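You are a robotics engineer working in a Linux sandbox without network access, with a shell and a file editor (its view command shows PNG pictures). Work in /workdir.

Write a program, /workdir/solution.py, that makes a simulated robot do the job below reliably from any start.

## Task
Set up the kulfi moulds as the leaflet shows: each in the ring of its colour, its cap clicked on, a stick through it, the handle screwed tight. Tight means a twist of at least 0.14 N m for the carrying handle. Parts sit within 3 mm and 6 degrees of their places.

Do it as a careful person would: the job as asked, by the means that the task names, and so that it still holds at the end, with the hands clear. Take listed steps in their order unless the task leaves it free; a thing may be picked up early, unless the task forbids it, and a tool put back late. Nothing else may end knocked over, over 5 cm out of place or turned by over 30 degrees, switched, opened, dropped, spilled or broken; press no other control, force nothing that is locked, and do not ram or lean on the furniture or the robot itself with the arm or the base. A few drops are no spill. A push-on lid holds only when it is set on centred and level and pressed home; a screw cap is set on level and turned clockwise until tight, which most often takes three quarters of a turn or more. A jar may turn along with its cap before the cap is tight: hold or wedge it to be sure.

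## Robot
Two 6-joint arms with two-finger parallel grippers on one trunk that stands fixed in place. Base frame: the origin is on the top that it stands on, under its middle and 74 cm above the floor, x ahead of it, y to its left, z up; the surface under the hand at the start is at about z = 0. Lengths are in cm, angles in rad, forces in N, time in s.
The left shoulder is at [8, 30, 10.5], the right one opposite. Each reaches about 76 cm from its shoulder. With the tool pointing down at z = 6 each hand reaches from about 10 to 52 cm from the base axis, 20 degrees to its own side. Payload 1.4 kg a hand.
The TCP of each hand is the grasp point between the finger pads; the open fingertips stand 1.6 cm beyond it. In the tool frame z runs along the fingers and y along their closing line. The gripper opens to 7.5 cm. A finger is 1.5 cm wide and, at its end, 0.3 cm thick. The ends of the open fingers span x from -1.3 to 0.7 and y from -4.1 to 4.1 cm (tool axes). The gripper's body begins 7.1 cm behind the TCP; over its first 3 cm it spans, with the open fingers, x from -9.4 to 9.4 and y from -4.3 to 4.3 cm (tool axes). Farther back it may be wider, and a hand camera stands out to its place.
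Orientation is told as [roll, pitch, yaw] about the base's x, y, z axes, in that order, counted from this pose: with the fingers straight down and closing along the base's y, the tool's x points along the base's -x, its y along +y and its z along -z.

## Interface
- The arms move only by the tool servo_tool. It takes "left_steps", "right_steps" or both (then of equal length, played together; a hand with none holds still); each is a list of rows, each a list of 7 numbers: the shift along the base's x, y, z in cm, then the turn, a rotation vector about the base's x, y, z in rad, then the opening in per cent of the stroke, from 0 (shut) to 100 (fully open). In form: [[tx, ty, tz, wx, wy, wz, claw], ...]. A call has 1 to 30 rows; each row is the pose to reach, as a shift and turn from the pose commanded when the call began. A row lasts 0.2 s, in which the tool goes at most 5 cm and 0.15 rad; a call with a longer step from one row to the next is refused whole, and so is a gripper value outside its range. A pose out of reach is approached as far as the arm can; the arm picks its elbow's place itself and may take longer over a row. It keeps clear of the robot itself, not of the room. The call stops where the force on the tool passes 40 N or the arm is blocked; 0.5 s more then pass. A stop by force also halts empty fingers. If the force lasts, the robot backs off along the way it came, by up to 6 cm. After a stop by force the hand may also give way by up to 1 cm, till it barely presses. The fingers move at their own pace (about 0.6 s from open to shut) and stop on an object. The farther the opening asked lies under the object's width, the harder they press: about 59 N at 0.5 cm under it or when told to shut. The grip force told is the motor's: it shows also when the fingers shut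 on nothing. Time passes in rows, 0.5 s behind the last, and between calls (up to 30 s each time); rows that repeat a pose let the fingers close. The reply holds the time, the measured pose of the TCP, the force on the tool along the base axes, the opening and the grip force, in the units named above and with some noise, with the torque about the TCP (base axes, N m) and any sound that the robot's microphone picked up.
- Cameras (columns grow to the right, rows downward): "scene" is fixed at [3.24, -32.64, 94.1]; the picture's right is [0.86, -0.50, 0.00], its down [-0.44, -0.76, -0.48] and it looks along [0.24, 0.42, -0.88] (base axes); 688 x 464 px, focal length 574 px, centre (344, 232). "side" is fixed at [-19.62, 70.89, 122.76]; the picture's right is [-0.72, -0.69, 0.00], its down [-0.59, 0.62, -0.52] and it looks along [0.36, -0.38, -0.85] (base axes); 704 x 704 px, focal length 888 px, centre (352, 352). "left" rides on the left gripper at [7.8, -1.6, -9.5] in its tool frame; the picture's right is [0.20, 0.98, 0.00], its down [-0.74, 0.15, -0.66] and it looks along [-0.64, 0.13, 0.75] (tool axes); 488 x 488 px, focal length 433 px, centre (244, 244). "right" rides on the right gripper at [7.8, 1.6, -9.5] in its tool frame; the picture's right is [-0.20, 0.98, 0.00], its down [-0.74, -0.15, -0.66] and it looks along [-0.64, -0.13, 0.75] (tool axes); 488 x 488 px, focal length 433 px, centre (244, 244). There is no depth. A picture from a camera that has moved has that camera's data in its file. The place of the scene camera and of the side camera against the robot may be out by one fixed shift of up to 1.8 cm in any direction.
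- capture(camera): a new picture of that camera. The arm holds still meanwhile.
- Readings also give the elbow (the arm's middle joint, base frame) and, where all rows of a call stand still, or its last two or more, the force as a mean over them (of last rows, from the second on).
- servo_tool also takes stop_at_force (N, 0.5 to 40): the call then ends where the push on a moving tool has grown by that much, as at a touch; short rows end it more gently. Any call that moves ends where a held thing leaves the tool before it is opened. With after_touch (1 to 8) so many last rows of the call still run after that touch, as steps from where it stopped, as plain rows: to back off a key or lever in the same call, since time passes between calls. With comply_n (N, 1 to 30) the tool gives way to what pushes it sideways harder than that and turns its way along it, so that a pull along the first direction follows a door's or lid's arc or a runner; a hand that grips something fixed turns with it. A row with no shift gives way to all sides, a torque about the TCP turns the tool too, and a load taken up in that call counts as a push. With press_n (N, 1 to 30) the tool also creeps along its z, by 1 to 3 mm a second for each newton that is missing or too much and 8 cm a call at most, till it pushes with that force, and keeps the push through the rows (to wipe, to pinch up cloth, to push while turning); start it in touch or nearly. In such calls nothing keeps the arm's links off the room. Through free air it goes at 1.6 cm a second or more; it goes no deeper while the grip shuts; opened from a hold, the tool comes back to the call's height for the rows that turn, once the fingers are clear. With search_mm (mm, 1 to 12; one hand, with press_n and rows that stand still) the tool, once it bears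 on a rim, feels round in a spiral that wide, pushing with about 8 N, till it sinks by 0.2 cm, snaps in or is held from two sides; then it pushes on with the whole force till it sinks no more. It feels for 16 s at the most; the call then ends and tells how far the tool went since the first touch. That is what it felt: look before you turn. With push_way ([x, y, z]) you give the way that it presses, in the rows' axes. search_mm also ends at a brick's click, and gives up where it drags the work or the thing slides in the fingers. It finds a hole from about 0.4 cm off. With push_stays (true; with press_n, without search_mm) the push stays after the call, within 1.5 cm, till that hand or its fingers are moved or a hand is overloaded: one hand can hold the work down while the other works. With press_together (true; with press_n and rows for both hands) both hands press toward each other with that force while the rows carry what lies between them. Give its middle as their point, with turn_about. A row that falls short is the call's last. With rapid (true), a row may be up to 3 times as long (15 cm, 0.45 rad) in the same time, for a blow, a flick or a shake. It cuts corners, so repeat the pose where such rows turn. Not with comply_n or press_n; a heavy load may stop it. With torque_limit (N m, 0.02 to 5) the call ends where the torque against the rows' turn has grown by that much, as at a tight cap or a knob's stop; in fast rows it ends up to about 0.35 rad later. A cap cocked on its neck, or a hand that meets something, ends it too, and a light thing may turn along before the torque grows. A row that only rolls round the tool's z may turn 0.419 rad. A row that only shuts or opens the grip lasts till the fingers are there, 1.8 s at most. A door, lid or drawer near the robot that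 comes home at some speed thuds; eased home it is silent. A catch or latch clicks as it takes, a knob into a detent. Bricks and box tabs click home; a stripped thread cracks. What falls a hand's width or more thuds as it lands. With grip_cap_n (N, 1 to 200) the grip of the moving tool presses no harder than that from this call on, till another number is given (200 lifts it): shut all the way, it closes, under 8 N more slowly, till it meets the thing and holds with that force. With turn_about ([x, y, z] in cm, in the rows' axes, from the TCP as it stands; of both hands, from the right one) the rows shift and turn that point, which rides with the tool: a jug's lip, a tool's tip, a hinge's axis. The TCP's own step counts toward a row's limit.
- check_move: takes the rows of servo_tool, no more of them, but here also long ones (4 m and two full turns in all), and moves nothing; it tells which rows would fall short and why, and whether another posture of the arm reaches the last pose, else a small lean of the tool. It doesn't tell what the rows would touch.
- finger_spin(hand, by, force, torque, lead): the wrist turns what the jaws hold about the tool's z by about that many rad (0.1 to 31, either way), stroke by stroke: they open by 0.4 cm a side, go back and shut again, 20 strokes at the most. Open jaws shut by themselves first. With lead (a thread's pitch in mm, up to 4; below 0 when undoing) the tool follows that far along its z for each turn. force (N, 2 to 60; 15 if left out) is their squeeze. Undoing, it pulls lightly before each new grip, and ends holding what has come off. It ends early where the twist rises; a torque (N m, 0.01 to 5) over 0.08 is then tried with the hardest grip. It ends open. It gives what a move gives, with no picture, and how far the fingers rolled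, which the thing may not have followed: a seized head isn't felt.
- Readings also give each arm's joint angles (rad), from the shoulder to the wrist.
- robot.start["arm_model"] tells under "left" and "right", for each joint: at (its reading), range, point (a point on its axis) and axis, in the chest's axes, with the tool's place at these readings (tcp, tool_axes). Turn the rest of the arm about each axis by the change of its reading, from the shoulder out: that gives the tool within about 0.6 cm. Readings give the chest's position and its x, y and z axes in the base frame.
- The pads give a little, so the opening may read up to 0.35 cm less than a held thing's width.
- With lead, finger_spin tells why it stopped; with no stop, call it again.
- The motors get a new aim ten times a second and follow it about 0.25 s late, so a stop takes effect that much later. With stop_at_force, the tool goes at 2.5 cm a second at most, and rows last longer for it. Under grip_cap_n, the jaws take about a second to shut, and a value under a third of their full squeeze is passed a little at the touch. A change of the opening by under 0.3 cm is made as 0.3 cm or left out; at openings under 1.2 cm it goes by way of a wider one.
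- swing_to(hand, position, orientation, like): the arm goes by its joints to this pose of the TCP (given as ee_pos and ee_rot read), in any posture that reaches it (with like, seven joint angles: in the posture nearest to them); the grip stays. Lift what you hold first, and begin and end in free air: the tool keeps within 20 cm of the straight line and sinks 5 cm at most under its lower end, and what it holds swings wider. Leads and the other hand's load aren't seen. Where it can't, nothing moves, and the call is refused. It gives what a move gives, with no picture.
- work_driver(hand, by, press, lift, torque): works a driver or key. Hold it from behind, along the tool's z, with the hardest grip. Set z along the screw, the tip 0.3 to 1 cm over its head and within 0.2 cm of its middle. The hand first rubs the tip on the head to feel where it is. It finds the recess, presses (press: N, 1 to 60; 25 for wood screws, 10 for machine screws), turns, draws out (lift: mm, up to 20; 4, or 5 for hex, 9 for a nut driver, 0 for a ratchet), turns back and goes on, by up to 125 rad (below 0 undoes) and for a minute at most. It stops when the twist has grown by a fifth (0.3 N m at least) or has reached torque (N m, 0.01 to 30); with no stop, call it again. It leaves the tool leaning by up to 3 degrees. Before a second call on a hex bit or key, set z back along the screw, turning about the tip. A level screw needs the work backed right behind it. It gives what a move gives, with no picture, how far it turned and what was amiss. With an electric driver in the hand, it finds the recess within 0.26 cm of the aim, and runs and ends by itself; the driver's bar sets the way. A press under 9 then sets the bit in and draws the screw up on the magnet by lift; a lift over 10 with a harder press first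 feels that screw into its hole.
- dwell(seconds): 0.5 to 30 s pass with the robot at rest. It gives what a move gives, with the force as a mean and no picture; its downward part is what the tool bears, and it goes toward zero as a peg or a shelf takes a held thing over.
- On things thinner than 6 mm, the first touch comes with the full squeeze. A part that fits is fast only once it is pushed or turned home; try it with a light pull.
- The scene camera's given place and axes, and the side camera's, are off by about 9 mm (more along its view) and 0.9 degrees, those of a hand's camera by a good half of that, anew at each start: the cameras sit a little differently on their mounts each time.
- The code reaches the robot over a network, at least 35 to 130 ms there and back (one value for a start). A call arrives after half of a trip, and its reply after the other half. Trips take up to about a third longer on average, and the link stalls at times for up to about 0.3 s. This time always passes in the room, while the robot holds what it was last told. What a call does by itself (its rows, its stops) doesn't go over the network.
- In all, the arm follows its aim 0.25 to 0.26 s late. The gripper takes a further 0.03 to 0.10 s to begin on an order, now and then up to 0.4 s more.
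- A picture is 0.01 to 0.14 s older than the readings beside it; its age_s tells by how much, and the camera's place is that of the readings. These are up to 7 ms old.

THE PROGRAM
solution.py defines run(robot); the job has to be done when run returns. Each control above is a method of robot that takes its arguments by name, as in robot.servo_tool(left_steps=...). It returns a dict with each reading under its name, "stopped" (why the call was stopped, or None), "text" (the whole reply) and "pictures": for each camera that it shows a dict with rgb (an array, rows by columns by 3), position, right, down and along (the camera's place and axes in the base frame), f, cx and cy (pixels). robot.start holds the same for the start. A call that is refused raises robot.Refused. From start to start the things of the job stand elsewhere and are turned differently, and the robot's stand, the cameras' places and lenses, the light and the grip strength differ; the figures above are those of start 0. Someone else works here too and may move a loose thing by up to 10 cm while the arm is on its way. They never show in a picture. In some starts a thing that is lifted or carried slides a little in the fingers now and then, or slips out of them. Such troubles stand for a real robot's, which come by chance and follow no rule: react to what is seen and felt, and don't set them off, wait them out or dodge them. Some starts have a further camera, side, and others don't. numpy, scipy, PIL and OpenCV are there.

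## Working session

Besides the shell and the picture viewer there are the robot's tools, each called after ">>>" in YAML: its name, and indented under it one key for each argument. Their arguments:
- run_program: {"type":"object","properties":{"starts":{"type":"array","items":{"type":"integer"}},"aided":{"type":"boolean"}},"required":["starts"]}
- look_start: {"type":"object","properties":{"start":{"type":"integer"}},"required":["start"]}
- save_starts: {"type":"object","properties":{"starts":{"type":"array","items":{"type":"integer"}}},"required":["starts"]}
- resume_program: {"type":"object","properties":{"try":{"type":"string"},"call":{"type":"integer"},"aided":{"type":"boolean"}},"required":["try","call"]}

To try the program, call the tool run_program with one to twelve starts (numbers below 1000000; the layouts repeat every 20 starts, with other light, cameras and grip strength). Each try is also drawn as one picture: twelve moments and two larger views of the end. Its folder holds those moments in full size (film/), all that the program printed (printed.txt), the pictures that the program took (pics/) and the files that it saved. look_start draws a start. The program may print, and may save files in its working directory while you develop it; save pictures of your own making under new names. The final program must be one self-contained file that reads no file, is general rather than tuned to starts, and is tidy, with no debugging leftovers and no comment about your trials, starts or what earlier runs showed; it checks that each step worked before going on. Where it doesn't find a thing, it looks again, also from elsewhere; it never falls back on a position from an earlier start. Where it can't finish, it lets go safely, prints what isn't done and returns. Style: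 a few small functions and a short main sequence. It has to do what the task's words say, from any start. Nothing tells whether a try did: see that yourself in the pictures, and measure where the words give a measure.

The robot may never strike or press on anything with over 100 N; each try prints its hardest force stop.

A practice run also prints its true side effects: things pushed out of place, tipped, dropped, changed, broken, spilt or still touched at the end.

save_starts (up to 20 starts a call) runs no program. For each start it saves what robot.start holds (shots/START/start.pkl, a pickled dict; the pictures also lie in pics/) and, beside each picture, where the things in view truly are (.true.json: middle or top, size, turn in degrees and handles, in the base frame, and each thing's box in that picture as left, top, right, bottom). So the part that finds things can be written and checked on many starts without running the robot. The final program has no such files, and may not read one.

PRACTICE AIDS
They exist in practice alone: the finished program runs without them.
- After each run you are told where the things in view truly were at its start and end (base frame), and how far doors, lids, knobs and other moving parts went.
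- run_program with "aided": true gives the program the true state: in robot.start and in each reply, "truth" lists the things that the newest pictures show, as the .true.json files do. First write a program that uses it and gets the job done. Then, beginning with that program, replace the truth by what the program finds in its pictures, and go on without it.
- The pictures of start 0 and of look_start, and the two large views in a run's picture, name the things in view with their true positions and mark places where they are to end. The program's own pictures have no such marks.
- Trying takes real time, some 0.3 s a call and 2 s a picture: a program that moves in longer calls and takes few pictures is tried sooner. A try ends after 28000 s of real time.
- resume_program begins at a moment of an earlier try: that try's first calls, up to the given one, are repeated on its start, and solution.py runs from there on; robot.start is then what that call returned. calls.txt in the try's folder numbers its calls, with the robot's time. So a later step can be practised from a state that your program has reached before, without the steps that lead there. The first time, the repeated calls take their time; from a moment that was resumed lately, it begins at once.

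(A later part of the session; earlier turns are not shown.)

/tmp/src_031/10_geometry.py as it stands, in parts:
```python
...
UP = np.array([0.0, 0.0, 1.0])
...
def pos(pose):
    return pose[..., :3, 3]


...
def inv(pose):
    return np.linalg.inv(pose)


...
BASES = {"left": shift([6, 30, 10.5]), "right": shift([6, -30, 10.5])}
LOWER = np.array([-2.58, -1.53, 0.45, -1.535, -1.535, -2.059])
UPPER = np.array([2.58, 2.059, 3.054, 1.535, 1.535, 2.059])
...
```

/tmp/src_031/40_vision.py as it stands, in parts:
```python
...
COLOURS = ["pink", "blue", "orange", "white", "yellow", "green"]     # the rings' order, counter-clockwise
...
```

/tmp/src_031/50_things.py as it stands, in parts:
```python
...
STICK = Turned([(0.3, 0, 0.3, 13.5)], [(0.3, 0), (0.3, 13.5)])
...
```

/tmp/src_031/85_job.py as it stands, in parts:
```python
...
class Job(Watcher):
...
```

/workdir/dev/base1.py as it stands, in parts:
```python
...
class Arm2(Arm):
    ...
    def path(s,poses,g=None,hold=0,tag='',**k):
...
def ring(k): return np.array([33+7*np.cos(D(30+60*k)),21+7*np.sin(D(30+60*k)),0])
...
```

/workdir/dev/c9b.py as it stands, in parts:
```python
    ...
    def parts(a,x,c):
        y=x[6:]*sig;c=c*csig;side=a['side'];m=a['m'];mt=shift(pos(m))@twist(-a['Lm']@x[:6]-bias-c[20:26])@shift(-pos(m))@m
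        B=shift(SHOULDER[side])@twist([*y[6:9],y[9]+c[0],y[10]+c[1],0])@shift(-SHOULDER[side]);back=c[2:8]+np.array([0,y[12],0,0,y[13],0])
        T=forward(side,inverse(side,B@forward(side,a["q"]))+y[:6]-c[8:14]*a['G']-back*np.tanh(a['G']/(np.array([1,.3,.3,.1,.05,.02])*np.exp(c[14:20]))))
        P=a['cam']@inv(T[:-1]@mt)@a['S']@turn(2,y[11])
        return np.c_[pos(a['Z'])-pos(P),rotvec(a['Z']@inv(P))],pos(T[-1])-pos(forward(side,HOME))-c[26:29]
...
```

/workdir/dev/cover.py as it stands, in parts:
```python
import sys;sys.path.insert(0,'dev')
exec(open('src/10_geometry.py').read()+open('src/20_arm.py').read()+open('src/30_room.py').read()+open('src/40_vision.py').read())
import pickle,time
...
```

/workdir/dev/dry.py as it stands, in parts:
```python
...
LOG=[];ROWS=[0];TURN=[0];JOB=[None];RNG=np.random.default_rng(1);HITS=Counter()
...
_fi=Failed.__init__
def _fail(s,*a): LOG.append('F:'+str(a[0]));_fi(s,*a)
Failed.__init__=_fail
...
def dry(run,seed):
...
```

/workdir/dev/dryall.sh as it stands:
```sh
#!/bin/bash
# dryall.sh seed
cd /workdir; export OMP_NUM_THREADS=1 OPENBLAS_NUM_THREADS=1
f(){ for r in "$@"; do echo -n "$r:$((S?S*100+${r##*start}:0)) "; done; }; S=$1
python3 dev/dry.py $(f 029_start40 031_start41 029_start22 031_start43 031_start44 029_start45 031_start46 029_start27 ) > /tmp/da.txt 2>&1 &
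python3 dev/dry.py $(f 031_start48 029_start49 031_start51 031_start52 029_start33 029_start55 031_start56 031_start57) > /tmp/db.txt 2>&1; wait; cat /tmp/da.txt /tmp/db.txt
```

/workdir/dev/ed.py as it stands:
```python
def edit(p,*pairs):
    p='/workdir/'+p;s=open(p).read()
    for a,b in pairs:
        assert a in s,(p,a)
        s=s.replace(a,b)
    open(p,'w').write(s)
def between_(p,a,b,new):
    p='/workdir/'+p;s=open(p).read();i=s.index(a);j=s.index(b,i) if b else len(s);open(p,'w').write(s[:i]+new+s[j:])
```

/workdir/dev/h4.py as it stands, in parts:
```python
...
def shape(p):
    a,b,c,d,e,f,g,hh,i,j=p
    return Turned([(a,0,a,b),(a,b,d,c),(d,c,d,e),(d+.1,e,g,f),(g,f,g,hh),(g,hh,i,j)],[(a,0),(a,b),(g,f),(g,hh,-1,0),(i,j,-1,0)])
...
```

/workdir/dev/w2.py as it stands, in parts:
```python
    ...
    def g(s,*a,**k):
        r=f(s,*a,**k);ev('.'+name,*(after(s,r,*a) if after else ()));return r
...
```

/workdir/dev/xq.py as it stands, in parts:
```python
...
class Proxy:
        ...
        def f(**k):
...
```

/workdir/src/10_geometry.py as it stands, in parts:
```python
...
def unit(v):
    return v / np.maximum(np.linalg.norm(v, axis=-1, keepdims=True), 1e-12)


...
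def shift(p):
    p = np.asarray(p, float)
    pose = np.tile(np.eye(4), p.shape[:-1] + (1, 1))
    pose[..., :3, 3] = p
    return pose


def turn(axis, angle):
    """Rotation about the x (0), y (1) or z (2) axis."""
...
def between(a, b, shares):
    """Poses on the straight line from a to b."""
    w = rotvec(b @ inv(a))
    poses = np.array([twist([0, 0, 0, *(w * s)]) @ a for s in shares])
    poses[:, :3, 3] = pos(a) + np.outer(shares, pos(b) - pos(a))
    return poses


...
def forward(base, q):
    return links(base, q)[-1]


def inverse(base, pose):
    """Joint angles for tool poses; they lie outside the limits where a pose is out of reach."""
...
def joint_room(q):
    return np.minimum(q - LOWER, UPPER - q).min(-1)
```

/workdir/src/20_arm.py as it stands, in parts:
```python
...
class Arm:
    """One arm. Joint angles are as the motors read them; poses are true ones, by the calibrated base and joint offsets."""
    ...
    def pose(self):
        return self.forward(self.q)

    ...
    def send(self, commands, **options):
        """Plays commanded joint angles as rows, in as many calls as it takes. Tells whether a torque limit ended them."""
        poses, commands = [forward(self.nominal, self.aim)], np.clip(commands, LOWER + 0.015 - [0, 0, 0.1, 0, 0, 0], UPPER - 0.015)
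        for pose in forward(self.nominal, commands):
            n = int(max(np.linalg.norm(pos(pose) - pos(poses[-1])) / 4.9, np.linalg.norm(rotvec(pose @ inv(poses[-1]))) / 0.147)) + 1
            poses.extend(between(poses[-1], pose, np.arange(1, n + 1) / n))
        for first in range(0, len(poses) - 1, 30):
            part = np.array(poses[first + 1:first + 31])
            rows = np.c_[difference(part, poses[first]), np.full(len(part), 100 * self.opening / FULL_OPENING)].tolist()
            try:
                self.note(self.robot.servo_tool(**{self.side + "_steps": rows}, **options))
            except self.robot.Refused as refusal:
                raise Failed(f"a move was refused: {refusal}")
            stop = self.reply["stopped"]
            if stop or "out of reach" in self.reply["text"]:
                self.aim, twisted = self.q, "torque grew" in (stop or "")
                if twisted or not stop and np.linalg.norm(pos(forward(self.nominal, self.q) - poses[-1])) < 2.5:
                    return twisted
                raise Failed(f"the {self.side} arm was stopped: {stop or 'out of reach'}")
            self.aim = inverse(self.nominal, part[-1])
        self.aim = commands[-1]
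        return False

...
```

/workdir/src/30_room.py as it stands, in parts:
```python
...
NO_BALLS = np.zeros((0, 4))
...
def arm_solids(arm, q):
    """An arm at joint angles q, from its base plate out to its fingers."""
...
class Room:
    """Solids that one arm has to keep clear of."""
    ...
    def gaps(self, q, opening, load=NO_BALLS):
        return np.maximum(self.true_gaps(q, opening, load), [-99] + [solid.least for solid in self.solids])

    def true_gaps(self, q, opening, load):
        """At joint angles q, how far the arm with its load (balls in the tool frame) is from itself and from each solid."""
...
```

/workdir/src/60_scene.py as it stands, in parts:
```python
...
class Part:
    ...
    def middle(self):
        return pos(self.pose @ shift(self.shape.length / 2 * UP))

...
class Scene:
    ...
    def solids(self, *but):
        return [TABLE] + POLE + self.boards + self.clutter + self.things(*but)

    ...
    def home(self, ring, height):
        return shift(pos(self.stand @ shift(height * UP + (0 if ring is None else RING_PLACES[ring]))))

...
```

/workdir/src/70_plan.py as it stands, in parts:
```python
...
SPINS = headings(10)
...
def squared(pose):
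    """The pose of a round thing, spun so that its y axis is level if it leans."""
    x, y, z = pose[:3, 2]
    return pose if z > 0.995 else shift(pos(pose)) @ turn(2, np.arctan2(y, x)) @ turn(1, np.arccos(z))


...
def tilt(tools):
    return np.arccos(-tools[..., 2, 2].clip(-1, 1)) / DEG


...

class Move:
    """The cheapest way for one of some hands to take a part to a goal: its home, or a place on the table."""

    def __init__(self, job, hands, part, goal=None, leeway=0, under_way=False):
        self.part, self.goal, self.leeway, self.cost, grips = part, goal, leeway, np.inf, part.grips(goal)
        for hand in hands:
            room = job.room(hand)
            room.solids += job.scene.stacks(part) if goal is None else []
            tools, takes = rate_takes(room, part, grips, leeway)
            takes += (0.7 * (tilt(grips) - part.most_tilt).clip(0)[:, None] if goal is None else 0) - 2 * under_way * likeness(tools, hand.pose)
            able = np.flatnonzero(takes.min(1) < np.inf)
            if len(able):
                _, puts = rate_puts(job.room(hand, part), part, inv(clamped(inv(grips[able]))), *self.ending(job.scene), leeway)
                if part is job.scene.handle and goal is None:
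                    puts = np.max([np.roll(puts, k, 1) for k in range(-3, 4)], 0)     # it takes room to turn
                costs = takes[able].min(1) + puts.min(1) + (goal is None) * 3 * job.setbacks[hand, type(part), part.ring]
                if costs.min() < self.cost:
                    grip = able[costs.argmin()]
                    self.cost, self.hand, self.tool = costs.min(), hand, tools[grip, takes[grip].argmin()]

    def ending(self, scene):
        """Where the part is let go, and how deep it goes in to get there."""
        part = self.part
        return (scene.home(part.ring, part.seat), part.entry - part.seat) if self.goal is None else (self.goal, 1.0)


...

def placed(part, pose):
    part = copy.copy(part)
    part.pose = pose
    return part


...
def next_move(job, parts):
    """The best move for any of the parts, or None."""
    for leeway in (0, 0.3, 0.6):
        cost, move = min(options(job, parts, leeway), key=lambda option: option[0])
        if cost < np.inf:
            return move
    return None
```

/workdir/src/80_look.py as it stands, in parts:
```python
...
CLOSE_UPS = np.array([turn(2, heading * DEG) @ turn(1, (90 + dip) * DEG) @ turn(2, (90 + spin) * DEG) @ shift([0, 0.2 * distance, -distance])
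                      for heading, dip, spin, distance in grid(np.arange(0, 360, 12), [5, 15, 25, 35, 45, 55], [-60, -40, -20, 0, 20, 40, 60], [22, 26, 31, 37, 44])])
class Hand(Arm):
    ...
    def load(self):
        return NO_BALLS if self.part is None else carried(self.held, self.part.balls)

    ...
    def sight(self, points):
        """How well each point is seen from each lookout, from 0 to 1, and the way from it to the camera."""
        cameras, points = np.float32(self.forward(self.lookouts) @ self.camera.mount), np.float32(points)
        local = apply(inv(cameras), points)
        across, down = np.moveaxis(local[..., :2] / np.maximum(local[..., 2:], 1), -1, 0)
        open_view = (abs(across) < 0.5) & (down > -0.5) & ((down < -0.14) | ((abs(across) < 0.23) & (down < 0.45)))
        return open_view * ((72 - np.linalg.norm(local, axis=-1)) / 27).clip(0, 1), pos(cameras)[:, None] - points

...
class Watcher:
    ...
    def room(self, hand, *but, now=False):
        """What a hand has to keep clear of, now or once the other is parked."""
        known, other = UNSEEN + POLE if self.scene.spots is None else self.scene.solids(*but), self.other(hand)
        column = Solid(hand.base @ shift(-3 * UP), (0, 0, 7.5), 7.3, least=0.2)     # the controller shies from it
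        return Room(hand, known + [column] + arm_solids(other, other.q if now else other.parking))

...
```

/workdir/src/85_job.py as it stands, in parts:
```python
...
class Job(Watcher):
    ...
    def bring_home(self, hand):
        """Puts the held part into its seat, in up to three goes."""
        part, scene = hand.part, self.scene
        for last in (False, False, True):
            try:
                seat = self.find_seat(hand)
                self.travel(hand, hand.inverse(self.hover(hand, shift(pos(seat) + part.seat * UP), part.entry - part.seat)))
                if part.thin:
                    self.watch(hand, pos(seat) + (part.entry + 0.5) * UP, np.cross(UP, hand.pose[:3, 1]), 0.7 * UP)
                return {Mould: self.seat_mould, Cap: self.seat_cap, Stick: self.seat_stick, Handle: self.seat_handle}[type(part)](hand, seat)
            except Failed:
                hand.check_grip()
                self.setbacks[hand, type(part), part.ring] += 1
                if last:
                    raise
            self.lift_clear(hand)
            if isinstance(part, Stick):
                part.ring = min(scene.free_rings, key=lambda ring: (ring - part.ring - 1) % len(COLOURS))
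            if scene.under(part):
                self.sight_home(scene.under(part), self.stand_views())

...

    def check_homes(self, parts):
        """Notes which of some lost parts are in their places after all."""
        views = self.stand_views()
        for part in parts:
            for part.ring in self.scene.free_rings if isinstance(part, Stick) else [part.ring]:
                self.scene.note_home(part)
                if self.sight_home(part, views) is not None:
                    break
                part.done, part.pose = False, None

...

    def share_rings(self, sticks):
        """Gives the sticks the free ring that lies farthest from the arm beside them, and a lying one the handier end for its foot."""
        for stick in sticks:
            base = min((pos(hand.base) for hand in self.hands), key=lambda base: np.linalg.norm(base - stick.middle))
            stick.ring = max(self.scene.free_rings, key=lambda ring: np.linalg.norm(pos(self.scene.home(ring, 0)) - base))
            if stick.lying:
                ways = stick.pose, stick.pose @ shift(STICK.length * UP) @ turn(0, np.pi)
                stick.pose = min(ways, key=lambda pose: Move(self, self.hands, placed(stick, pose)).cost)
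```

```bash
cd /workdir; cat > dev/t_dw.py <<'E'
import sys;B=sys.argv[1:];sys.argv=['x']
exec(open('/workdir/dev/dry.py').read())
_w=Job.watch
def watch(self,hand,point,*across):
    try: r=_w(self,hand,point,*across);o=self.other(hand);w=pos(o.pose@o.camera.mount)-point;sys.stdout.write(f'ok {hand.side} {hand.part} way {w} {np.round(unit(w)@np.transpose(across),2)} q {o.q} gap {self.room(o,now=True).gaps(o.q,7.5)[-9:].round(1)}\n')
    except Failed:
        other, cameras = self.other(hand), shift(point) @ CLOSE_UPS
        q, ways = other.inverse(cameras @ inv(other.camera.mount)), pos(cameras) - point
        ok=joint_room(q)>.05;g=self.room(other,now=True).gaps(q[ok],7.5)
        costs = 4 * ((unit(ways) @ np.transpose(across))**2).sum(1) + np.linalg.norm(ways, axis=1) / 15 + 0.15 * abs(q - other.q).sum(1) + 0.3 * (q[:, 4:]**2).sum(1)
        free=g.min(-1)>1.5;o=np.argsort(costs[ok]);rank=np.argsort(o)
        sys.stdout.write(f'FAIL {hand.side} {hand.part} pt {point} q {hand.q} reach {ok.sum()} free {free.sum()} ranks {np.sort(rank[free])[:8]} blockers {Counter((g.argmin(-1)-g.shape[1])[~free].tolist()).most_common(5)} n {g.shape[1]}\n')
        for k in np.flatnonzero(free)[np.argsort(costs[ok][free])][:40:8]: sys.stdout.write(f'    {ways[ok][k]} {q[ok][k]} c{costs[ok][k]:.1f} {np.round(unit(ways[ok][k])@np.transpose(across),2)}\n')
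        raise
Job.watch=watch
for a in B:
    run,_,seed=a.partition(':');dry(run,int(seed or 0))
E
(python3 dev/t_dw.py 029_start55 031_start57 > /tmp/da.txt 2>&1 &); python3 dev/t_dw.py 031_start43 029_start27; cat /tmp/da.txt
```

```text
ok left blue stick way [-15.72 -20.12   7.13] [-0.03  0.19] q [ 1.22  0.07  1.74  0.49 -0.02  0.28] gap [19.3 17.2 14.7 19.4 11.   8.3  6.3  9.2  4.1]
ok left pink stick way [-22.55 -11.99   7.13] [-0.13  0.19] q [ 1.28  0.15  1.62  0.6  -0.36  0.62] gap [20.7 18.3 12.1 11.5 10.4  7.8  6.4  9.3  3.4]
FAIL right orange stick pt [21.98 19.32 11.1 ] q [ 1.34  0.69  0.68  1.19 -0.36  0.49] reach 62 free 0 ranks [] blockers [(-3, 24), (-1, 22), (-4, 13), (-2, 2), (-69, 1)] n 69
FAIL right white stick pt [21.99 12.32 11.1 ] q [ 1.2   0.25  1.36  0.85  0.04 -0.06] reach 256 free 1 ranks [97] blockers [(-1, 189), (-3, 40), (-4, 12), (-69, 10), (-10, 3)] n 69
    [-24.69   9.32  17.41] [-0.83 -0.93  1.96  1.48 -0.08 -0.88] c3.7 [-0.01  0.39]
ok right yellow stick way [-21.76  18.43  13.65] [-0.16  0.3 ] q [-0.41 -0.71  1.96  1.36 -0.35  0.13] gap [41.5 44.  32.8 30.5 10.5  7.5  6.5 11.1  5.8]
ok left orange stick way [-11.2  -22.95   7.13] [0.1  0.19] q [ 1.21 -0.14  1.93  0.51  0.15  0.13] gap [20.2 19.8 16.8 24.4 11.9  7.1  5.8  7.7  4.8]
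ok left green stick way [-24.55  -7.04   7.13] [0.07 0.19] q [ 1.33  0.04  1.73  0.71 -0.53  0.84] gap [21.6 20.8 13.2 11.4  9.3  7.   6.   7.8  4.6]
ok left white stick way [-15.72 -20.12   7.13] [-0.2   0.19] q [ 1.31 -0.39  2.12  0.58 -0.09  0.34] gap [23.  23.7 20.7 28.7 12.4  8.9  6.5 10.5  3.4]
ok left handle way [-12.72 -22.04   7.45] [-0.   0.2] q [ 1.2  -0.12  2.03  0.45 -0.07 -0.15] gap [19.9 22.6 18.8 29.7 13.5  8.8  6.5  8.7  3.2]
ok left handle way [-27.06  -4.76  25.87] [0.47] q [ 1.46  0.15  1.22  1.25 -0.27  1.61] gap [24.9 20.9 17.  21.5  5.9  4.   3.6  5.4  5.1]
ok left handle way [-10.99 -21.79  28.78] [0.39] q [0.71 0.2  1.2  1.44 0.68 0.51] gap [34.4 32.6 28.9 39.9 18.  10.9  8.3 14.7  6.1]
031_start43 0 [28. 16.] OK 22 mv 1164 s cpu 44 {} handle/l12>; F:the left hand can't get a view of the orange stick; F:no clear way for the arm; F:the left hand can't get a view of the white stick
ok left green stick way [-15.72 -20.12   7.13] [-0.03  0.19] q [1.09 0.13 1.7  0.5  0.06 0.22] gap [20.6 19.6 17.1 20.7 11.   8.   6.1  8.7  3.9]
ok left yellow stick way [-11.2  -22.95   7.13] [0.1  0.19] q [ 0.77  0.12  1.7   0.6   0.44 -0.17] gap [27.6 29.  25.3 23.5 11.8  7.2  5.6  7.4  4.6]
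ok left pink stick way [ -6.18 -24.78   7.13] [0.07 0.19] q [ 0.98  0.06  1.75  0.59  0.44 -0.16] gap [21.1 21.5 17.9 29.4 11.5  6.4  5.8  8.   4.5]
ok left white stick way [-24.    -8.74   7.13] [-0.17  0.19] q [ 1.41  0.35  1.36  1.16 -0.77  0.48] gap [19.1 17.7  6.7  3.7  6.4  7.1  4.8  8.7  3.3]
FAIL right blue stick pt [23.1  14.66 11.1 ] q [ 1.18  0.54  0.87  1.19  0.05 -0.05] reach 227 free 2 ranks [ 76 172] blockers [(-1, 148), (-3, 35), (-4, 24), (-69, 13), (-10, 5)] n 69
    [-22.96   6.7   11.45] [-1.43 -0.86  2.1   1.41  0.5  -1.06] c3.5 [0.06 0.3 ]
ok right orange stick way [-22.93  16.66  14.01] [-0.09  0.31] q [-1.24 -0.71  1.94  1.4   0.35 -0.29] gap [40.4 42.2 25.5 22.1 10.7  7.4  5.5 10.1  4.1]
ok left blue stick way [-15.72 -20.12   7.13] [-0.2   0.19] q [ 1.29 -0.28  2.07  0.54 -0.09  0.35] gap [20.9 21.5 18.6 26.5 12.3  8.9  6.4  9.9  3.1]
ok left handle way [-23.26 -20.03  21.94] [0.27 0.41] q [ 1.22  0.    1.41  1.24 -0.03  0.56] gap [26.9 25.4 22.5 30.1 10.5  7.5  6.8 11.5  7.6]
ok left handle way [  6.96 -21.56  30.17] [0.23] q [ 0.93  0.21  1.09  1.37  0.03 -1.91] gap [38.2 35.1 31.2 39.8 16.9  7.4  5.7 15.1  3.3]
ok left handle way [-22.78 -15.35  25.87] [0.2] q [1.11 0.01 1.4  1.19 0.14 0.98] gap [28.3 25.3 22.  31.2 11.8  5.8  6.2  9.8  5.4]
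029_start27 0 [30. 16.] OK 23 mv 1149 s cpu 45 {'body': 2, 'other': 3} near other 3.4; near other 3.3; near other 3.7; F:no clear way for the arm; F:the left hand can't get a view of the blue stick
ok left blue stick way [-15.72 -20.12   7.13] [-0.03  0.19] q [ 1.27  0.07  1.73  0.44 -0.09  0.4 ] gap [18.2 16.1 13.6 18.9 11.1  7.8  5.8  8.5  3.6]
ok left pink stick way [-11.2  -22.95   7.13] [0.1  0.19] q [0.93 0.08 1.72 0.48 0.32 0.02] gap [24.3 24.8 22.1 23.3 11.6  6.9  5.3  7.2  4.2]
FAIL right orange stick pt [21.77 19.5  11.1 ] q [ 1.37  0.67  0.68  1.15 -0.4   0.6 ] reach 25 free 0 ranks [] blockers [(-3, 12), (-1, 7), (-4, 4), (-69, 1), (-2, 1)] n 69
FAIL right white stick pt [21.77 12.5  11.1 ] q [ 1.24  0.22  1.38  0.79 -0.    0.06] reach 184 free 2 ranks [25 36] blockers [(-1, 140), (-3, 29), (-69, 7), (-4, 5), (-10, 1)] n 69
    [-18.25  15.46  11.45] [-0.35 -0.92  2.09  1.42 -0.38  0.15] c3.2 [-0.31  0.3 ]
ok right yellow stick way [-21.06  11.33  11.45] [0.03 0.3 ] q [-0.81 -0.76  2.11  1.13  0.02 -0.41] gap [37.1 39.9 30.5 28.4  8.2  4.5  3.4  6.9  3. ]
ok left orange stick way [-11.2  -22.95   7.13] [0.1  0.19] q [ 1.27 -0.14  1.94  0.44  0.07  0.26] gap [19.2 18.7 15.9 23.4 11.9  7.   5.3  7.2  4.2]
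ok left green stick way [-24.55  -7.04   7.13] [0.07 0.19] q [ 1.37  0.06  1.71  0.68 -0.58  0.97] gap [20.6 19.9 13.5 12.1  9.5  6.8  5.5  7.4  4.2]
ok left white stick way [-14.61 -21.23   6.23] [-0.26  0.16] q [ 1.15 -0.52  2.34  0.28  0.19  0.59] gap [23.3 24.2 21.2 31.4 14.8  9.7  5.8 12.5  3.8]
ok left handle way [-15.2  -26.33  22.34] [-0.14  0.41] q [ 1.25  0.02  1.33  1.3  -0.08  0.01] gap [29.2 29.  26.1 29.9 13.5 12.2  9.  14.   6.3]
ok left handle way [  6.96 -21.56  30.17] [0.4] q [ 1.06  0.13  1.16  1.3  -0.05 -1.74] gap [37.  33.6 29.8 38.1 16.1  8.5  5.5 15.3  3.6]
ok left handle way [-12.4  -20.8   20.32] [0.51] q [ 1.62  0.18  1.54  1.05 -0.75 -0.67] gap [21.  19.7 17.6 20.7  7.9  6.5  4.8  6.9  3.6]
029_start55 0 [28. 16.] OK 22 mv 1119 s cpu 47 {'other': 5} near other 2.9; near other 2.5; near other 1.5; near other 2.1; near other 2.4; F:the left hand can't get a view of the orange stick; F:no clear way for the arm; F:the left hand can't get a view of the white stick
ok left white stick way [-15.72 -20.12   7.13] [-0.03  0.19] q [0.88 0.24 1.57 0.54 0.21 0.07] gap [26.8 26.8 23.  23.  10.7  8.1  5.7  8.7  3.5]
ok left yellow stick way [ -6.18 -24.78   7.13] [0.07 0.19] q [ 0.83  0.33  1.42  0.72  0.53 -0.3 ] gap [25.4 25.6 22.9 25.4 11.6  7.1  5.4  7.4  4.1]
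ok left orange stick way [-15.72 -20.12   7.13] [-0.03  0.19] q [ 0.72  0.08  1.75  0.54  0.32 -0.04] gap [30.3 32.  27.3 25.4 10.8  7.8  5.7  8.5  3.5]
ok right green stick way [-21.06  11.33  11.45] [0.03 0.3 ] q [ 0.02 -0.77  2.07  1.36 -0.49  0.37] gap [44.5 48.2 29.3 26.1  7.4  3.1  2.2  5.8  2. ]
ok right blue stick way [-25.11  13.5   13.65] [0.03 0.3 ] q [-0.51 -0.6   1.96  1.14 -0.2  -0.11] gap [40.1 42.9 23.5 19.2  9.8  8.   6.8  9.1  6. ]
ok right pink stick way [-11.2   22.95   7.13] [-0.07  0.19] q [ 0.13 -0.37  2.02  1.41 -0.84  1.21] gap [44.9 49.1 32.1 28.8 12.3  6.1  5.7  8.2  3.1]
ok left handle way [ -7.16 -23.14  20.32] [-0.17  0.45] q [0.56 0.57 0.99 1.44 0.8  0.08] gap [33.3 33.6 29.9 43.4 21.4 15.2 10.5 14.2  3.4]
ok left handle way [-25.67  -4.5    4.86] [0.45] q [ 1.33  0.04  2.38 -0.35 -0.6   1.29] gap [12.2 13.5 11.3 25.3 11.1  8.4  6.   3.9  4.7]
ok left handle way [ -7.16 -23.14  20.32] [0.35] q [0.56 0.56 1.02 1.42 0.8  0.08] gap [33.  33.4 29.6 43.9 21.8 15.1 10.3 14.3  3.7]
031_start57 0 [35. 15.] OK 22 mv 1089 s cpu 40 {'body': 2, 'other': 5} near other 1.9; near other 1.8; near other 1.6; near other 1.7; near other 2.1
```

```bash
cd /workdir; cat > /tmp/e5.py <<'E'
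import sys;sys.path.insert(0,'/workdir/dev')
from ed import *
edit('src/70_plan.py',
(" + (goal is None) * 3 * job.setbacks[hand, type(part), part.ring]\n"," + (awkwardness(job, hand, part) if goal is None else 0)\n"),
('''class Move:
''','''def awkwardness(job, hand, part):
    """What speaks against a hand for taking a part home: its failed goes there, and too little room for the other hand to watch."""
    own, other = (np.linalg.norm(pos(job.scene.home(part.ring, 10) - arm.base)) for arm in (hand, job.other(hand)))
    return 3 * job.setbacks[hand, type(part), part.ring] + part.thin * (max(28 - other, 0) + 0.15 * (min(own, 35) - 27))


class Move:
'''))
between_('src/85_job.py','    def share_rings(self, sticks):',None,'')
edit('src/85_job.py',('''    def check_homes(self, parts):''','''    def share_rings(self, sticks):
        """Gives each stick the free ring that suits it best, and a lying one the handier end for its foot."""
        for stick in sticks:
            poses = [stick.pose] + [stick.pose @ shift(STICK.length * UP) @ turn(0, np.pi)] * int(stick.lying)
            ways = [placed(stick, pose, ring) for pose in poses for ring in self.scene.free_rings]
            best = min(ways, key=lambda way: Move(self, self.hands, way, leeway=0.3).cost)
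            stick.pose, stick.ring = best.pose, best.ring

    def check_homes(self, parts):'''))
edit('src/70_plan.py',('''def placed(part, pose):
    part = copy.copy(part)
    part.pose = pose
''','''def placed(part, pose, ring=None):
    """A stand-in for a part that lies elsewhere or is meant for another ring."""
    part = copy.copy(part)
    part.pose, part.ring = pose, part.ring if ring is None else ring
'''))
edit('src/80_look.py',
('''        q, ways = other.inverse(cameras @ inv(other.camera.mount)), pos(cameras) - point
        costs = 4''','''        q = np.vstack([other.inverse(cameras @ inv(other.camera.mount)), other.lookouts[other.sight(point[None] - 3 * UP)[0][:, 0] * other.sight(point[None] + 5 * UP)[0][:, 0] > 0.9]])
        ways = pos(other.forward(q) @ other.camera.mount) - point
        costs = 4'''),
("+ 0.3 * (q[:, 4:]**2).sum(1)\n","+ 0.3 * (q[:, 4:]**2).sum(1)\n        costs[len(cameras):] += 1.5\n"))
s=open('/workdir/src/85_job.py').read().rstrip()+'\n';open('/workdir/src/85_job.py','w').write(s)
E
python3 /tmp/e5.py; cat > /tmp/t.py <<'E'
exec(open('/workdir/dev/l2.py').read())
class A:
    def __init__(s,side,q): s.side,s.q,s.base=side,q,BASES[side]
    def links(s,q): return links(s.base,q)
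ALL=pickle.load(open('/tmp/self.pkl','rb'));R=[]
for r,i,side,q,qo,w,why in ALL[::2]:
    if r<'027' or why: continue
    a,b=A(side,q),A('right' if side=='left' else 'left',qo);R.append(Room(a,arm_solids(b,qo)).true_gaps(q,w,NO_BALLS))
print(np.sort(np.array(R),0)[[0,3,10,30,100]])
E
python3 /tmp/t.py; (python3 dev/t_dw.py 029_start55  > /tmp/da.txt 2>&1 &); python3 dev/t_dw.py 031_start43 ; sleep 8; cat /tmp/da.txt
```

```text
[[-6.43  2.55  3.35  0.11  0.01  3.91  1.55  2.65  3.53 -2.12]
 [ 0.13  3.84  5.59  1.51  0.42  5.05  2.74  3.06  4.71 -1.61]
 [ 0.61  5.7   6.88  1.84  0.66  6.3   3.96  3.72  6.39 -1.42]
 [ 1.31  6.71  8.59  2.23  1.68  6.78  4.83  4.1   8.1  -1.05]
 [ 2.35 11.57 11.01  6.3   4.64  7.55  5.76  5.09 12.51 -0.52]]
ok left orange stick way [-11.2  -22.95   7.13] [0.1  0.19] q [ 1.21 -0.14  1.93  0.51  0.15  0.13] gap [20.2 19.8 16.8 24.4 11.9  7.1  5.8  7.7  4.8]
ok left blue stick way [-11.2  -22.95   7.13] [0.1  0.19] q [1.08 0.08 1.72 0.52 0.24 0.04] gap [20.8 19.7 17.1 21.5 11.7  7.2  5.8  7.7  4.8]
ok left white stick way [-15.72 -20.12   7.13] [-0.03  0.19] q [ 1.31 -0.39  2.12  0.58 -0.09  0.34] gap [23.  23.7 20.6 28.9 11.6  7.5  6.3  9.1  4.1]
ok left pink stick way [-11.2  -22.95   7.13] [0.1  0.19] q [ 0.88  0.11  1.69  0.57  0.38 -0.11] gap [25.6 25.9 23.1 22.6 11.6  7.2  5.8  7.6  4.8]
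ok right yellow stick way [-20.6   19.71  13.65] [0.4 0.3] q [-1.37 -0.66  1.97  1.42  0.51 -0.02] gap [39.6 39.8 21.7 17.4  7.4  2.9  3.1  4.7  5.3]
ok left green stick way [-18.37 -17.74   7.13] [-0.07  0.19] q [ 1.31  0.    1.79  0.69 -0.51 -0.14] gap [23.5 22.  16.4 17.  10.   7.7  4.8  8.9  3.3]
ok left handle way [-12.72 -22.04   7.45] [-0.   0.2] q [ 1.2  -0.12  2.03  0.45 -0.07 -0.15] gap [19.9 22.6 18.8 30.  13.4  8.8  6.5  8.7  3.2]
ok left handle way [-27.06  -4.76  25.87] [0.47] q [ 1.46  0.15  1.22  1.25 -0.27  1.61] gap [24.9 20.9 17.  21.8  6.   4.   3.6  5.4  5. ]
ok left handle way [-10.99 -21.79  28.78] [0.39] q [0.71 0.2  1.2  1.44 0.68 0.51] gap [34.4 32.6 28.8 40.2 18.2 11.1  8.3 14.8  6.1]
031_start43 0 [28. 16.] OK 22 mv 1089 s cpu 37 {} handle/l12>
ok left orange stick way [ -6.18 -24.78   7.13] [0.07 0.19] q [ 1.12 -0.09  1.89  0.49  0.33 -0.  ] gap [20.5 20.8 17.1 29.2 12.   5.6  5.5  7.7  4.2]
ok left blue stick way [-11.2  -22.95   7.13] [0.1  0.19] q [1.13 0.07 1.74 0.44 0.17 0.16] gap [19.6 18.6 15.9 21.4 11.8  6.8  5.3  7.2  4.2]
ok left white stick way [-15.72 -20.12   7.13] [-0.03  0.19] q [ 1.38 -0.38  2.11  0.52 -0.17  0.48] gap [22.1 22.8 19.6 28.8 11.7  7.2  5.8  8.5  3.6]
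ok left pink stick way [-27.72 -12.34   8.88] [-0.23  0.2 ] q [ 1.51  0.38  1.19  1.08 -0.66  0.78] gap [17.9 15.2  6.6  4.8  6.6 12.9  8.3 14.1  6.5]
ok left yellow stick way [-11.2  -22.95   7.13] [-0.07  0.19] q [ 0.87 -0.37  2.11  0.57  0.36 -0.03] gap [27.7 30.1 27.4 27.3 12.3  6.9  5.9  8.2  3.2]
ok left green stick way [-18.71 -17.72   6.23] [-0.06  0.16] q [ 0.92 -0.29  2.21  0.19  0.21  0.58] gap [25.2 26.4 23.7 26.  13.3 10.3  6.3 11.4  4.6]
ok left handle way [-15.2  -26.33  22.34] [-0.14  0.41] q [ 1.25  0.02  1.33  1.3  -0.08  0.01] gap [29.2 29.  26.1 30.4 13.8 12.5  9.3 14.2  6.3]
ok left handle way [  6.96 -21.56  30.17] [0.4] q [ 1.06  0.13  1.16  1.3  -0.05 -1.74] gap [37.  33.6 29.8 38.6 16.6  8.9  5.8 15.5  3.7]
ok left handle way [-12.4  -20.8   20.32] [0.51] q [ 1.62  0.18  1.54  1.05 -0.75 -0.67] gap [21.  19.7 17.6 21.1  7.9  6.6  4.8  7.   3.6]
029_start55 0 [28. 16.] OK 22 mv 1060 s cpu 40 {'other': 5} near other 2.9; near other 2.5; near other 1.5; near other 2.1; near other 2.4
```

```bash
cd /workdir; python3 - <<'E'
import sys;sys.path.insert(0,'/workdir/dev')
from ed import *
edit('src/85_job.py',("part.ring = min(scene.free_rings, key=lambda ring: (ring - part.ring - 1) % len(COLOURS))","part.ring = min(scene.free_rings, key=lambda ring: awkwardness(self, hand, placed(part, part.pose, ring)))"))
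E
time dev/dryall.sh 1
```

```text
029_start40 140 [34. 23.] OK 23 mv 1124 s cpu 24 {} 
031_start41 141 [ 34. -12.] OK 20 mv 1019 s cpu 14 {'other': 1, 'body': 1} near other 3.7
029_start22 122 [35.  6.] OK 23 mv 1218 s cpu 21 {'other': 5} near other 2.5; near other 2.4; near other 1.8; near other 2.1; near other 3.5; F:the green cap can't be put there as it is held!
031_start43 143 [28. 23.] OK 21 mv 1053 s cpu 20 {} handle/l10>; F:no clear way for the arm
031_start44 144 [40. 14.] OK 22 mv 1048 s cpu 20 {} F:a straight move leaves the arm's reach
029_start45 145 [33.  8.] OK 24 mv 1148 s cpu 23 {'other': 2} near other 3.0; near other 3.2
031_start46 146 [34.  9.] OK 25 mv 1230 s cpu 26 {} F:the white stick can't be put there as it is held
029_start27 127 [28. 12.] FAIL 6 mv 218 s cpu 8 {} F:no way to take the yellow mould home!; F:no way to take the yellow mould home!; F:no way to take the yellow mould home!; F:no way to take the yellow mould home!; F:no way to take the yellow mould home!; F:no way to take the yellow mould home!; F:no way to take the yellow mould home!; F:no way to take the yellow mould home!; F:no way to take the yellow mould home!; F:no way to take the yellow mould home!; F:not ever
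031_start48 148 [34. 22.] OK 21 mv 1047 s cpu 16 {} 
029_start49 149 [26. 18.] OK 20 mv 1034 s cpu 15 {'other': 2} near other 2.4; near other 2.8
031_start51 151 [28. 19.] OK 20 mv 1022 s cpu 16 {'body': 4} 
031_start52 152 [30. 12.] OK 21 mv 1093 s cpu 20 {'other': 10} near other 2.2; near other 2.1; near other 2.0; near other 2.8; near other 3.0; near other 2.4; near other 2.3; near other 1.5; near other 1.7; near other 3.2; green cap/r9
029_start33 133 [30. 21.] OK 21 mv 1072 s cpu 20 {} 
029_start55 155 [27. 21.] OK 22 mv 1080 s cpu 21 {} 
031_start56 156 [30.  5.] OK 23 mv 1074 s cpu 19 {'other': 5} F:no clear way for the arm; near other 1.0; near other 0.9; near other 0.8; near other 1.9
031_start57 157 [34. 20.] OK 22 mv 1075 s cpu 20 {'body': 1} 
real	2m36.966s
user	5m2.918s
sys	0m0.340s
```

```bash
cd /workdir; cat > dev/t_noway.py <<'E'
import sys;B=sys.argv[1:];sys.argv=['x']
exec(open('/workdir/dev/dry.py').read())
_n2=next_move
def next_move(job,parts):
    m=_n2(job,parts)
    if m is None:
        p=parts[0];w=sys.stdout.write;w(f'{p} {p.middle} axis {p.pose[:3,2]}\n')
        w(str([(str(x),x.middle.round(1).tolist()) for x in job.scene.parts if x is not p and x.pose is not None and np.linalg.norm(x.middle-p.middle)<14])+'\n')
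        for h in job.hands:
            grips=np.concatenate([p.grips(None),p.turning_grips]) if p.lying else p.grips(None);tools=squared(p.pose)@SPINS@grips[:,None];tools=tools[abs(tools[...,2,1])<.5];q=h.inverse(tools);ok=joint_room(q)>0
            room=job.room(h);w(f'{h.side} reach {ok.sum()} of {len(ok)}\n')
            if ok.any():
                g=room.gaps(q[ok],p.opening);o=np.argsort(-g.min(-1))[:5]
                for k in o:
                    j=g[k].argmin();w(f'   {g[k].min():.1f} {"own" if j==0 else pos(room.solids[j-1].pose)} tilt {tilt(tools[ok][k]):.0f} q {q[ok][k]}\n')
        raise SystemExit
    return m
for a in B:
    run,_,seed=a.partition(':');dry(run,int(seed or 0))
E
python3 dev/t_noway.py 029_start27:127;  time dev/dryall.sh 2
```

```text
yellow mould [13.65 29.73  5.3 ] axis [-0. -0.  1.]
[]
left reach 115 of 252
   -0.3 own tilt 30 q [ 0.17 -0.1   2.3   1.45 -0.06 -0.12]
   -0.3 own tilt 15 q [ 0.13 -0.36  2.36  1.4  -0.03 -0.18]
   -0.6 own tilt 30 q [ 0.06 -0.08  2.29  1.45 -0.03 -0.07]
   -0.7 own tilt 25 q [-0.32 -1.09  2.52  1.32  0.24 -0.42]
   -0.7 own tilt 5 q [ 0.01 -0.72  2.44  1.34  0.06 -0.31]
right reach 8 of 252
   -0.6 [ 6.49 33.17 21.76] tilt 45 q [ 1.33  1.01  0.6   0.91  0.55 -0.62]
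   -1.6 [ 6.49 33.17 21.76] tilt 45 q [ 1.35  0.89  0.84  0.71  0.43 -0.45]
   -2.6 [ 6.49 33.17 21.76] tilt 45 q [ 1.37  0.83  0.96  0.6   0.3  -0.29]
   -3.5 [ 6.49 33.17 21.76] tilt 45 q [ 1.4   0.8   1.02  0.54  0.15 -0.14]
   -4.0 [ 6.49 33.17 21.76] tilt 45 q [ 1.46  0.8   1.01  0.56 -0.14  0.15]
029_start40 240 [34. 14.] OK 22 mv 1084 s cpu 21 {'other': 5} near other 1.5; near other 1.4; near other 1.2; near other 1.3; near other 2.0
031_start41 241 [ 31. -21.] OK 25 mv 1423 s cpu 27 {} F:no clear way for the arm; F:the right hand can't get a view of the handle; F:no clear way for the arm; F:the right hand can't get a view of the handle; F:no clear way for the arm; F:the right hand can't get a view of the handle!; handle/l20; F:no clear way for the arm; F:the right hand can't get a view of the handle; F:no clear way for the arm; F:the right hand can't get a view of the handle; F:no clear way for the
029_start22 222 [33. 14.] OK 21 mv 1098 s cpu 17 {} green mould/l10
031_start43 243 [28. 21.] OK 21 mv 1031 s cpu 18 {} handle/l12>; F:no clear way for the arm
031_start44 244 [36. 19.] OK 22 mv 1084 s cpu 19 {} 
029_start45 245 [33. 11.] OK 25 mv 1236 s cpu 25 {'other': 3} near other 3.1; near other 3.0; near other 2.9
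031_start46 246 [32.  9.] OK 24 mv 1158 s cpu 20 {'other': 5, 'body': 3} near other 3.6; near other 3.5; near other 3.4; near other 3.6
029_start27 227 [30. 16.] OK 24 mv 1145 s cpu 27 {'body': 3} 
031_start48 248 [34. 24.] OK 22 mv 1094 s cpu 22 {} 
029_start49 249 [30. 28.] OK 21 mv 1092 s cpu 19 {} 
031_start51 251 [28. 26.] OK 23 mv 1266 s cpu 22 {} F:no clear way for the arm!; handle/l12
031_start52 252 [32. 15.] OK 21 mv 1021 s cpu 16 {} 
029_start33 233 [26. 22.] OK 21 mv 1168 s cpu 18 {} 
029_start55 255 [29. 16.] OK 22 mv 1057 s cpu 19 {'other': 1} near other 3.6; F:no clear way for the arm
031_start56 256 [32. 18.] OK 23 mv 1108 s cpu 21 {} F:no clear way for the arm
031_start57 257 [36. 20.] OK 22 mv 1084 s cpu 18 {} 
real	2m53.571s
user	5m28.188s
sys	0m0.327s
```

```bash
cd /workdir; python3 - <<'E'
import sys;sys.path.insert(0,'/workdir/dev')
from ed import *
edit('src/20_arm.py',("        poses, commands = [forward(self.nominal, self.aim)], np.clip(commands, LOWER + 0.015 - [0, 0, 0.1, 0, 0, 0], UPPER - 0.015)\n",
"        commands = np.clip(commands, np.minimum(LOWER + 0.015 - [0, 0, 0.1, 0, 0, 0], self.aim), np.maximum(UPPER - 0.015, self.aim))\n        poses = [forward(self.nominal, self.aim)]\n"))
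edit('src/70_plan.py',("for leeway in (0, 0.3, 0.6):","for leeway in (0, 0.3, 0.6, 1.0):"))
edit('dev/dry.py',("def _fail(s,*a): LOG.append('F:'+str(a[0]));","def _fail(s,*a): LOG.append('F:'+str(a[0])+('<'+'/'.join(f.name for f in traceback.extract_stack()[-5:-2])+'>' if 'no way to' not in a[0] else ''));"))
E
grep -a -h ' MB ' runs/031*/events.txt | tr '\n' ' '; free -m; (W=900 python3 dev/dry.py 031_start44:144 029_start22 031_start51:251 031_start56:156 > /tmp/da.txt &); W=900 python3 dev/dry.py 029_start27:127 031_start41:241 029_start22:122 029_start45; cat /tmp/da.txt; grep -a -B3 -A12 "hasn't got" runs/031_start{48,56}/events.txt | grep -a -v -E 'settle| fit ' | cut -c1-150
```

```text
c876 p182 t1546 cpu 119 MB 288 c776 p162 t1318 cpu 72 MB 262 c1068 p193 t1996 cpu 254 MB 254 c380 p79 t714 cpu 35 MB 268 c992 p192 t1844 cpu 133 MB 266 c938 p176 t1730 cpu 106 MB 262 c255 p63 t501 cpu 31 MB 267 c969 p176 t1920 cpu 161 MB 294 c225 p52 t425 cpu 23 MB 256 c116 p44 t323 cpu 5 MB 202                total        used        free      shared  buff/cache   available
Mem:            3984         365        3336          13         521        3619
Swap:              0           0           0
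029_start27 127 [28. 12.] OK 24 mv 1181 s cpu 48 {'body': 4, 'other': 5} yellow mould/l14>; near other 2.1; near other 2.0; near other 1.7; near other 1.8; near other 2.2
031_start41 241 [ 31. -21.] OK 22 mv 1108 s cpu 43 {'other': 26} near other 3.5; near other 3.6; near other 3.7; near other 3.1; near other 3.5
029_start22 122 [35.  6.] OK 23 mv 1228 s cpu 47 {'other': 5} near other 2.5; near other 2.4; near other 1.8; near other 2.1; near other 3.5; F:the green cap can't be put there as it is held<attempt/carry_out/bring_home>; F:the green cap can't be put there as it is held<carry_out/bring_home/find_seat>; Mishap: the green cap can't be put there as it is held
029_start45 0 [33. 11.] OK 25 mv 1171 s cpu 48 {} 
031_start44 144 [40. 14.] OK 22 mv 1049 s cpu 39 {} F:a straight move leaves the arm's reach<attempt/carry_out/let_go>
029_start22 0 [33. 11.] OK 22 mv 1084 s cpu 45 {'other': 3} near other 3.6; near other 2.4; near other 2.5; F:a straight move leaves the arm's reach<attempt/carry_out/let_go>
031_start51 251 [28. 26.] OK 23 mv 1274 s cpu 53 {} F:no clear way for the arm<find_seat/travel/move>; Mishap: no clear way for the arm; handle/l12
031_start56 156 [30.  5.] OK 23 mv 1054 s cpu 42 {'other': 5} F:no clear way for the arm<take/travel/move>; near other 1.0; near other 0.9; near other 0.8; near other 1.9
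runs/031_start48/events.txt-c128 p33 t270 ## stopped in row 7 (left hand): the held thing left the tool; the commanded pose is now the measured one ['
runs/031_start48/events.txt-c128 p33 t270 FAILED the left arm was stopped: stopped in row 7 (left hand): the held thing left the tool; the commanded p
runs/031_start48/events.txt:c128 p33 t270 FAILED the left hand hasn't got the blue mould
runs/031_start48/events.txt-c131 p33 t274 .let_go
runs/031_start48/events.txt-c154 p43 t328 search blue mould 10 0.77 e[ 0.1   0.53 -0.11] 84/83
runs/031_start48/events.txt-c154 p43 t328 MOVE 3 call 131 white mould left 0.6 False 0.1
runs/031_start48/events.txt-c158 p44 t340 .spot white mould e[-0.06 -0.15  0.12] 1/0
runs/031_start48/events.txt-c160 p45 t342 .spot white mould e[-0.13 -0.11  0.09] 1/0
runs/031_start48/events.txt-c163 p45 t349 .take white mould left cost 0.6 tilt 25 w 4.14 held [-0.12  0.    7.32]
runs/031_start48/events.txt-c165 p46 t354 .find_seat [-0.51 -0.47  2.1   1.12 -0.05 -0.01] tilt 25
--
runs/031_start56/events.txt-c492 p91 t903 .take green cap right cost 3.6 tilt 30 w 4.93 held [0.1  0.   1.72]
runs/031_start56/events.txt-c493 p91 t908 ## stopped in row 14 (right hand): the held thing left the tool; the commanded pose is now the measured one 
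runs/031_start56/events.txt-c493 p91 t908 FAILED the right arm was stopped: stopped in row 14 (right hand): the held thing left the tool; the commande
runs/031_start56/events.txt:c493 p91 t908 FAILED the right hand hasn't got the green cap
runs/031_start56/events.txt-c496 p91 t911 .let_go
runs/031_start56/events.txt-c518 p101 t960 search green cap 10 0.8 e[-0.72  0.06 -0.06] 0/0
runs/031_start56/events.txt-c518 p101 t960 MOVE 17 call 496 green cap right 3.7 [12.   11.55  0.  ] 1.5
runs/031_start56/events.txt-c522 p102 t976 .spot green cap e[-0.55  0.24 -0.  ] 0/0
runs/031_start56/events.txt-c524 p103 t978 .spot green cap e[-0.54  0.22 -0.04] 0/0
runs/031_start56/events.txt-c527 p103 t983 .take green cap right cost 3.7 tilt 19 w 5.0 held [-0.5   0.    1.56]
runs/031_start56/events.txt-c534 p104 t997 .let_go
```

```bash
cd /workdir; cat > /tmp/t.py <<'E'
import sys;B=sys.argv[1:];sys.argv=['x']
exec(open('/workdir/dev/dry.py').read())
_l=Arm.line
def line(s,goal,*a,**k):
    try: _l(s,goal,*a,**k)
    except Failed:
        sys.stdout.write(f"{JOB[0].cur} {s.side} q {s.q} -> {s.inverse(between(s.pose,goal,np.array([.3,.6,1])))} way {pos(goal-s.pose)} tilt {tilt(s.pose)} at {pos(s.pose)}\n");raise
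Arm.line=line
for a in B:
    run,_,seed=a.partition(':');dry(run,int(seed or 0))
E
(python3 /tmp/t.py 031_start44:144 > /tmp/da.txt &) ; python3 /tmp/t.py 029_start22; cat /tmp/da.txt
```

```text
green cap right q [0.86 0.74 0.85 1.15 0.04 0.05] -> [[0.86 0.77 0.75 1.23 0.04 0.05]
 [0.86 0.81 0.61 1.33 0.04 0.05]
 [0.86 0.96 0.02 1.55 0.04 0.05]] way [ 0. -0.  5.] tilt 18.627988950025234 at [38.82  7.   10.54]
029_start22 0 [33. 11.] OK 22 mv 1088 s cpu 42 {'other': 3} near other 3.6; near other 2.4; near other 2.5; F:a straight move leaves the arm's reach<carry_out/let_go/line>
blue cap right q [ 1.01  0.78  0.79  1.2  -0.06  0.1 ] -> [[ 1.01  0.81  0.67  1.28 -0.06  0.1 ]
 [ 1.01  0.87  0.51  1.39 -0.06  0.1 ]
 [ 1.01  0.98 -0.37  1.57 -0.06  0.1 ]] way [-0.  0.  5.] tilt 19.772257895406973 at [32.83 11.01 10.54]
031_start44 144 [40. 14.] OK 22 mv 1049 s cpu 41 {} F:a straight move leaves the arm's reach<carry_out/let_go/line>
```

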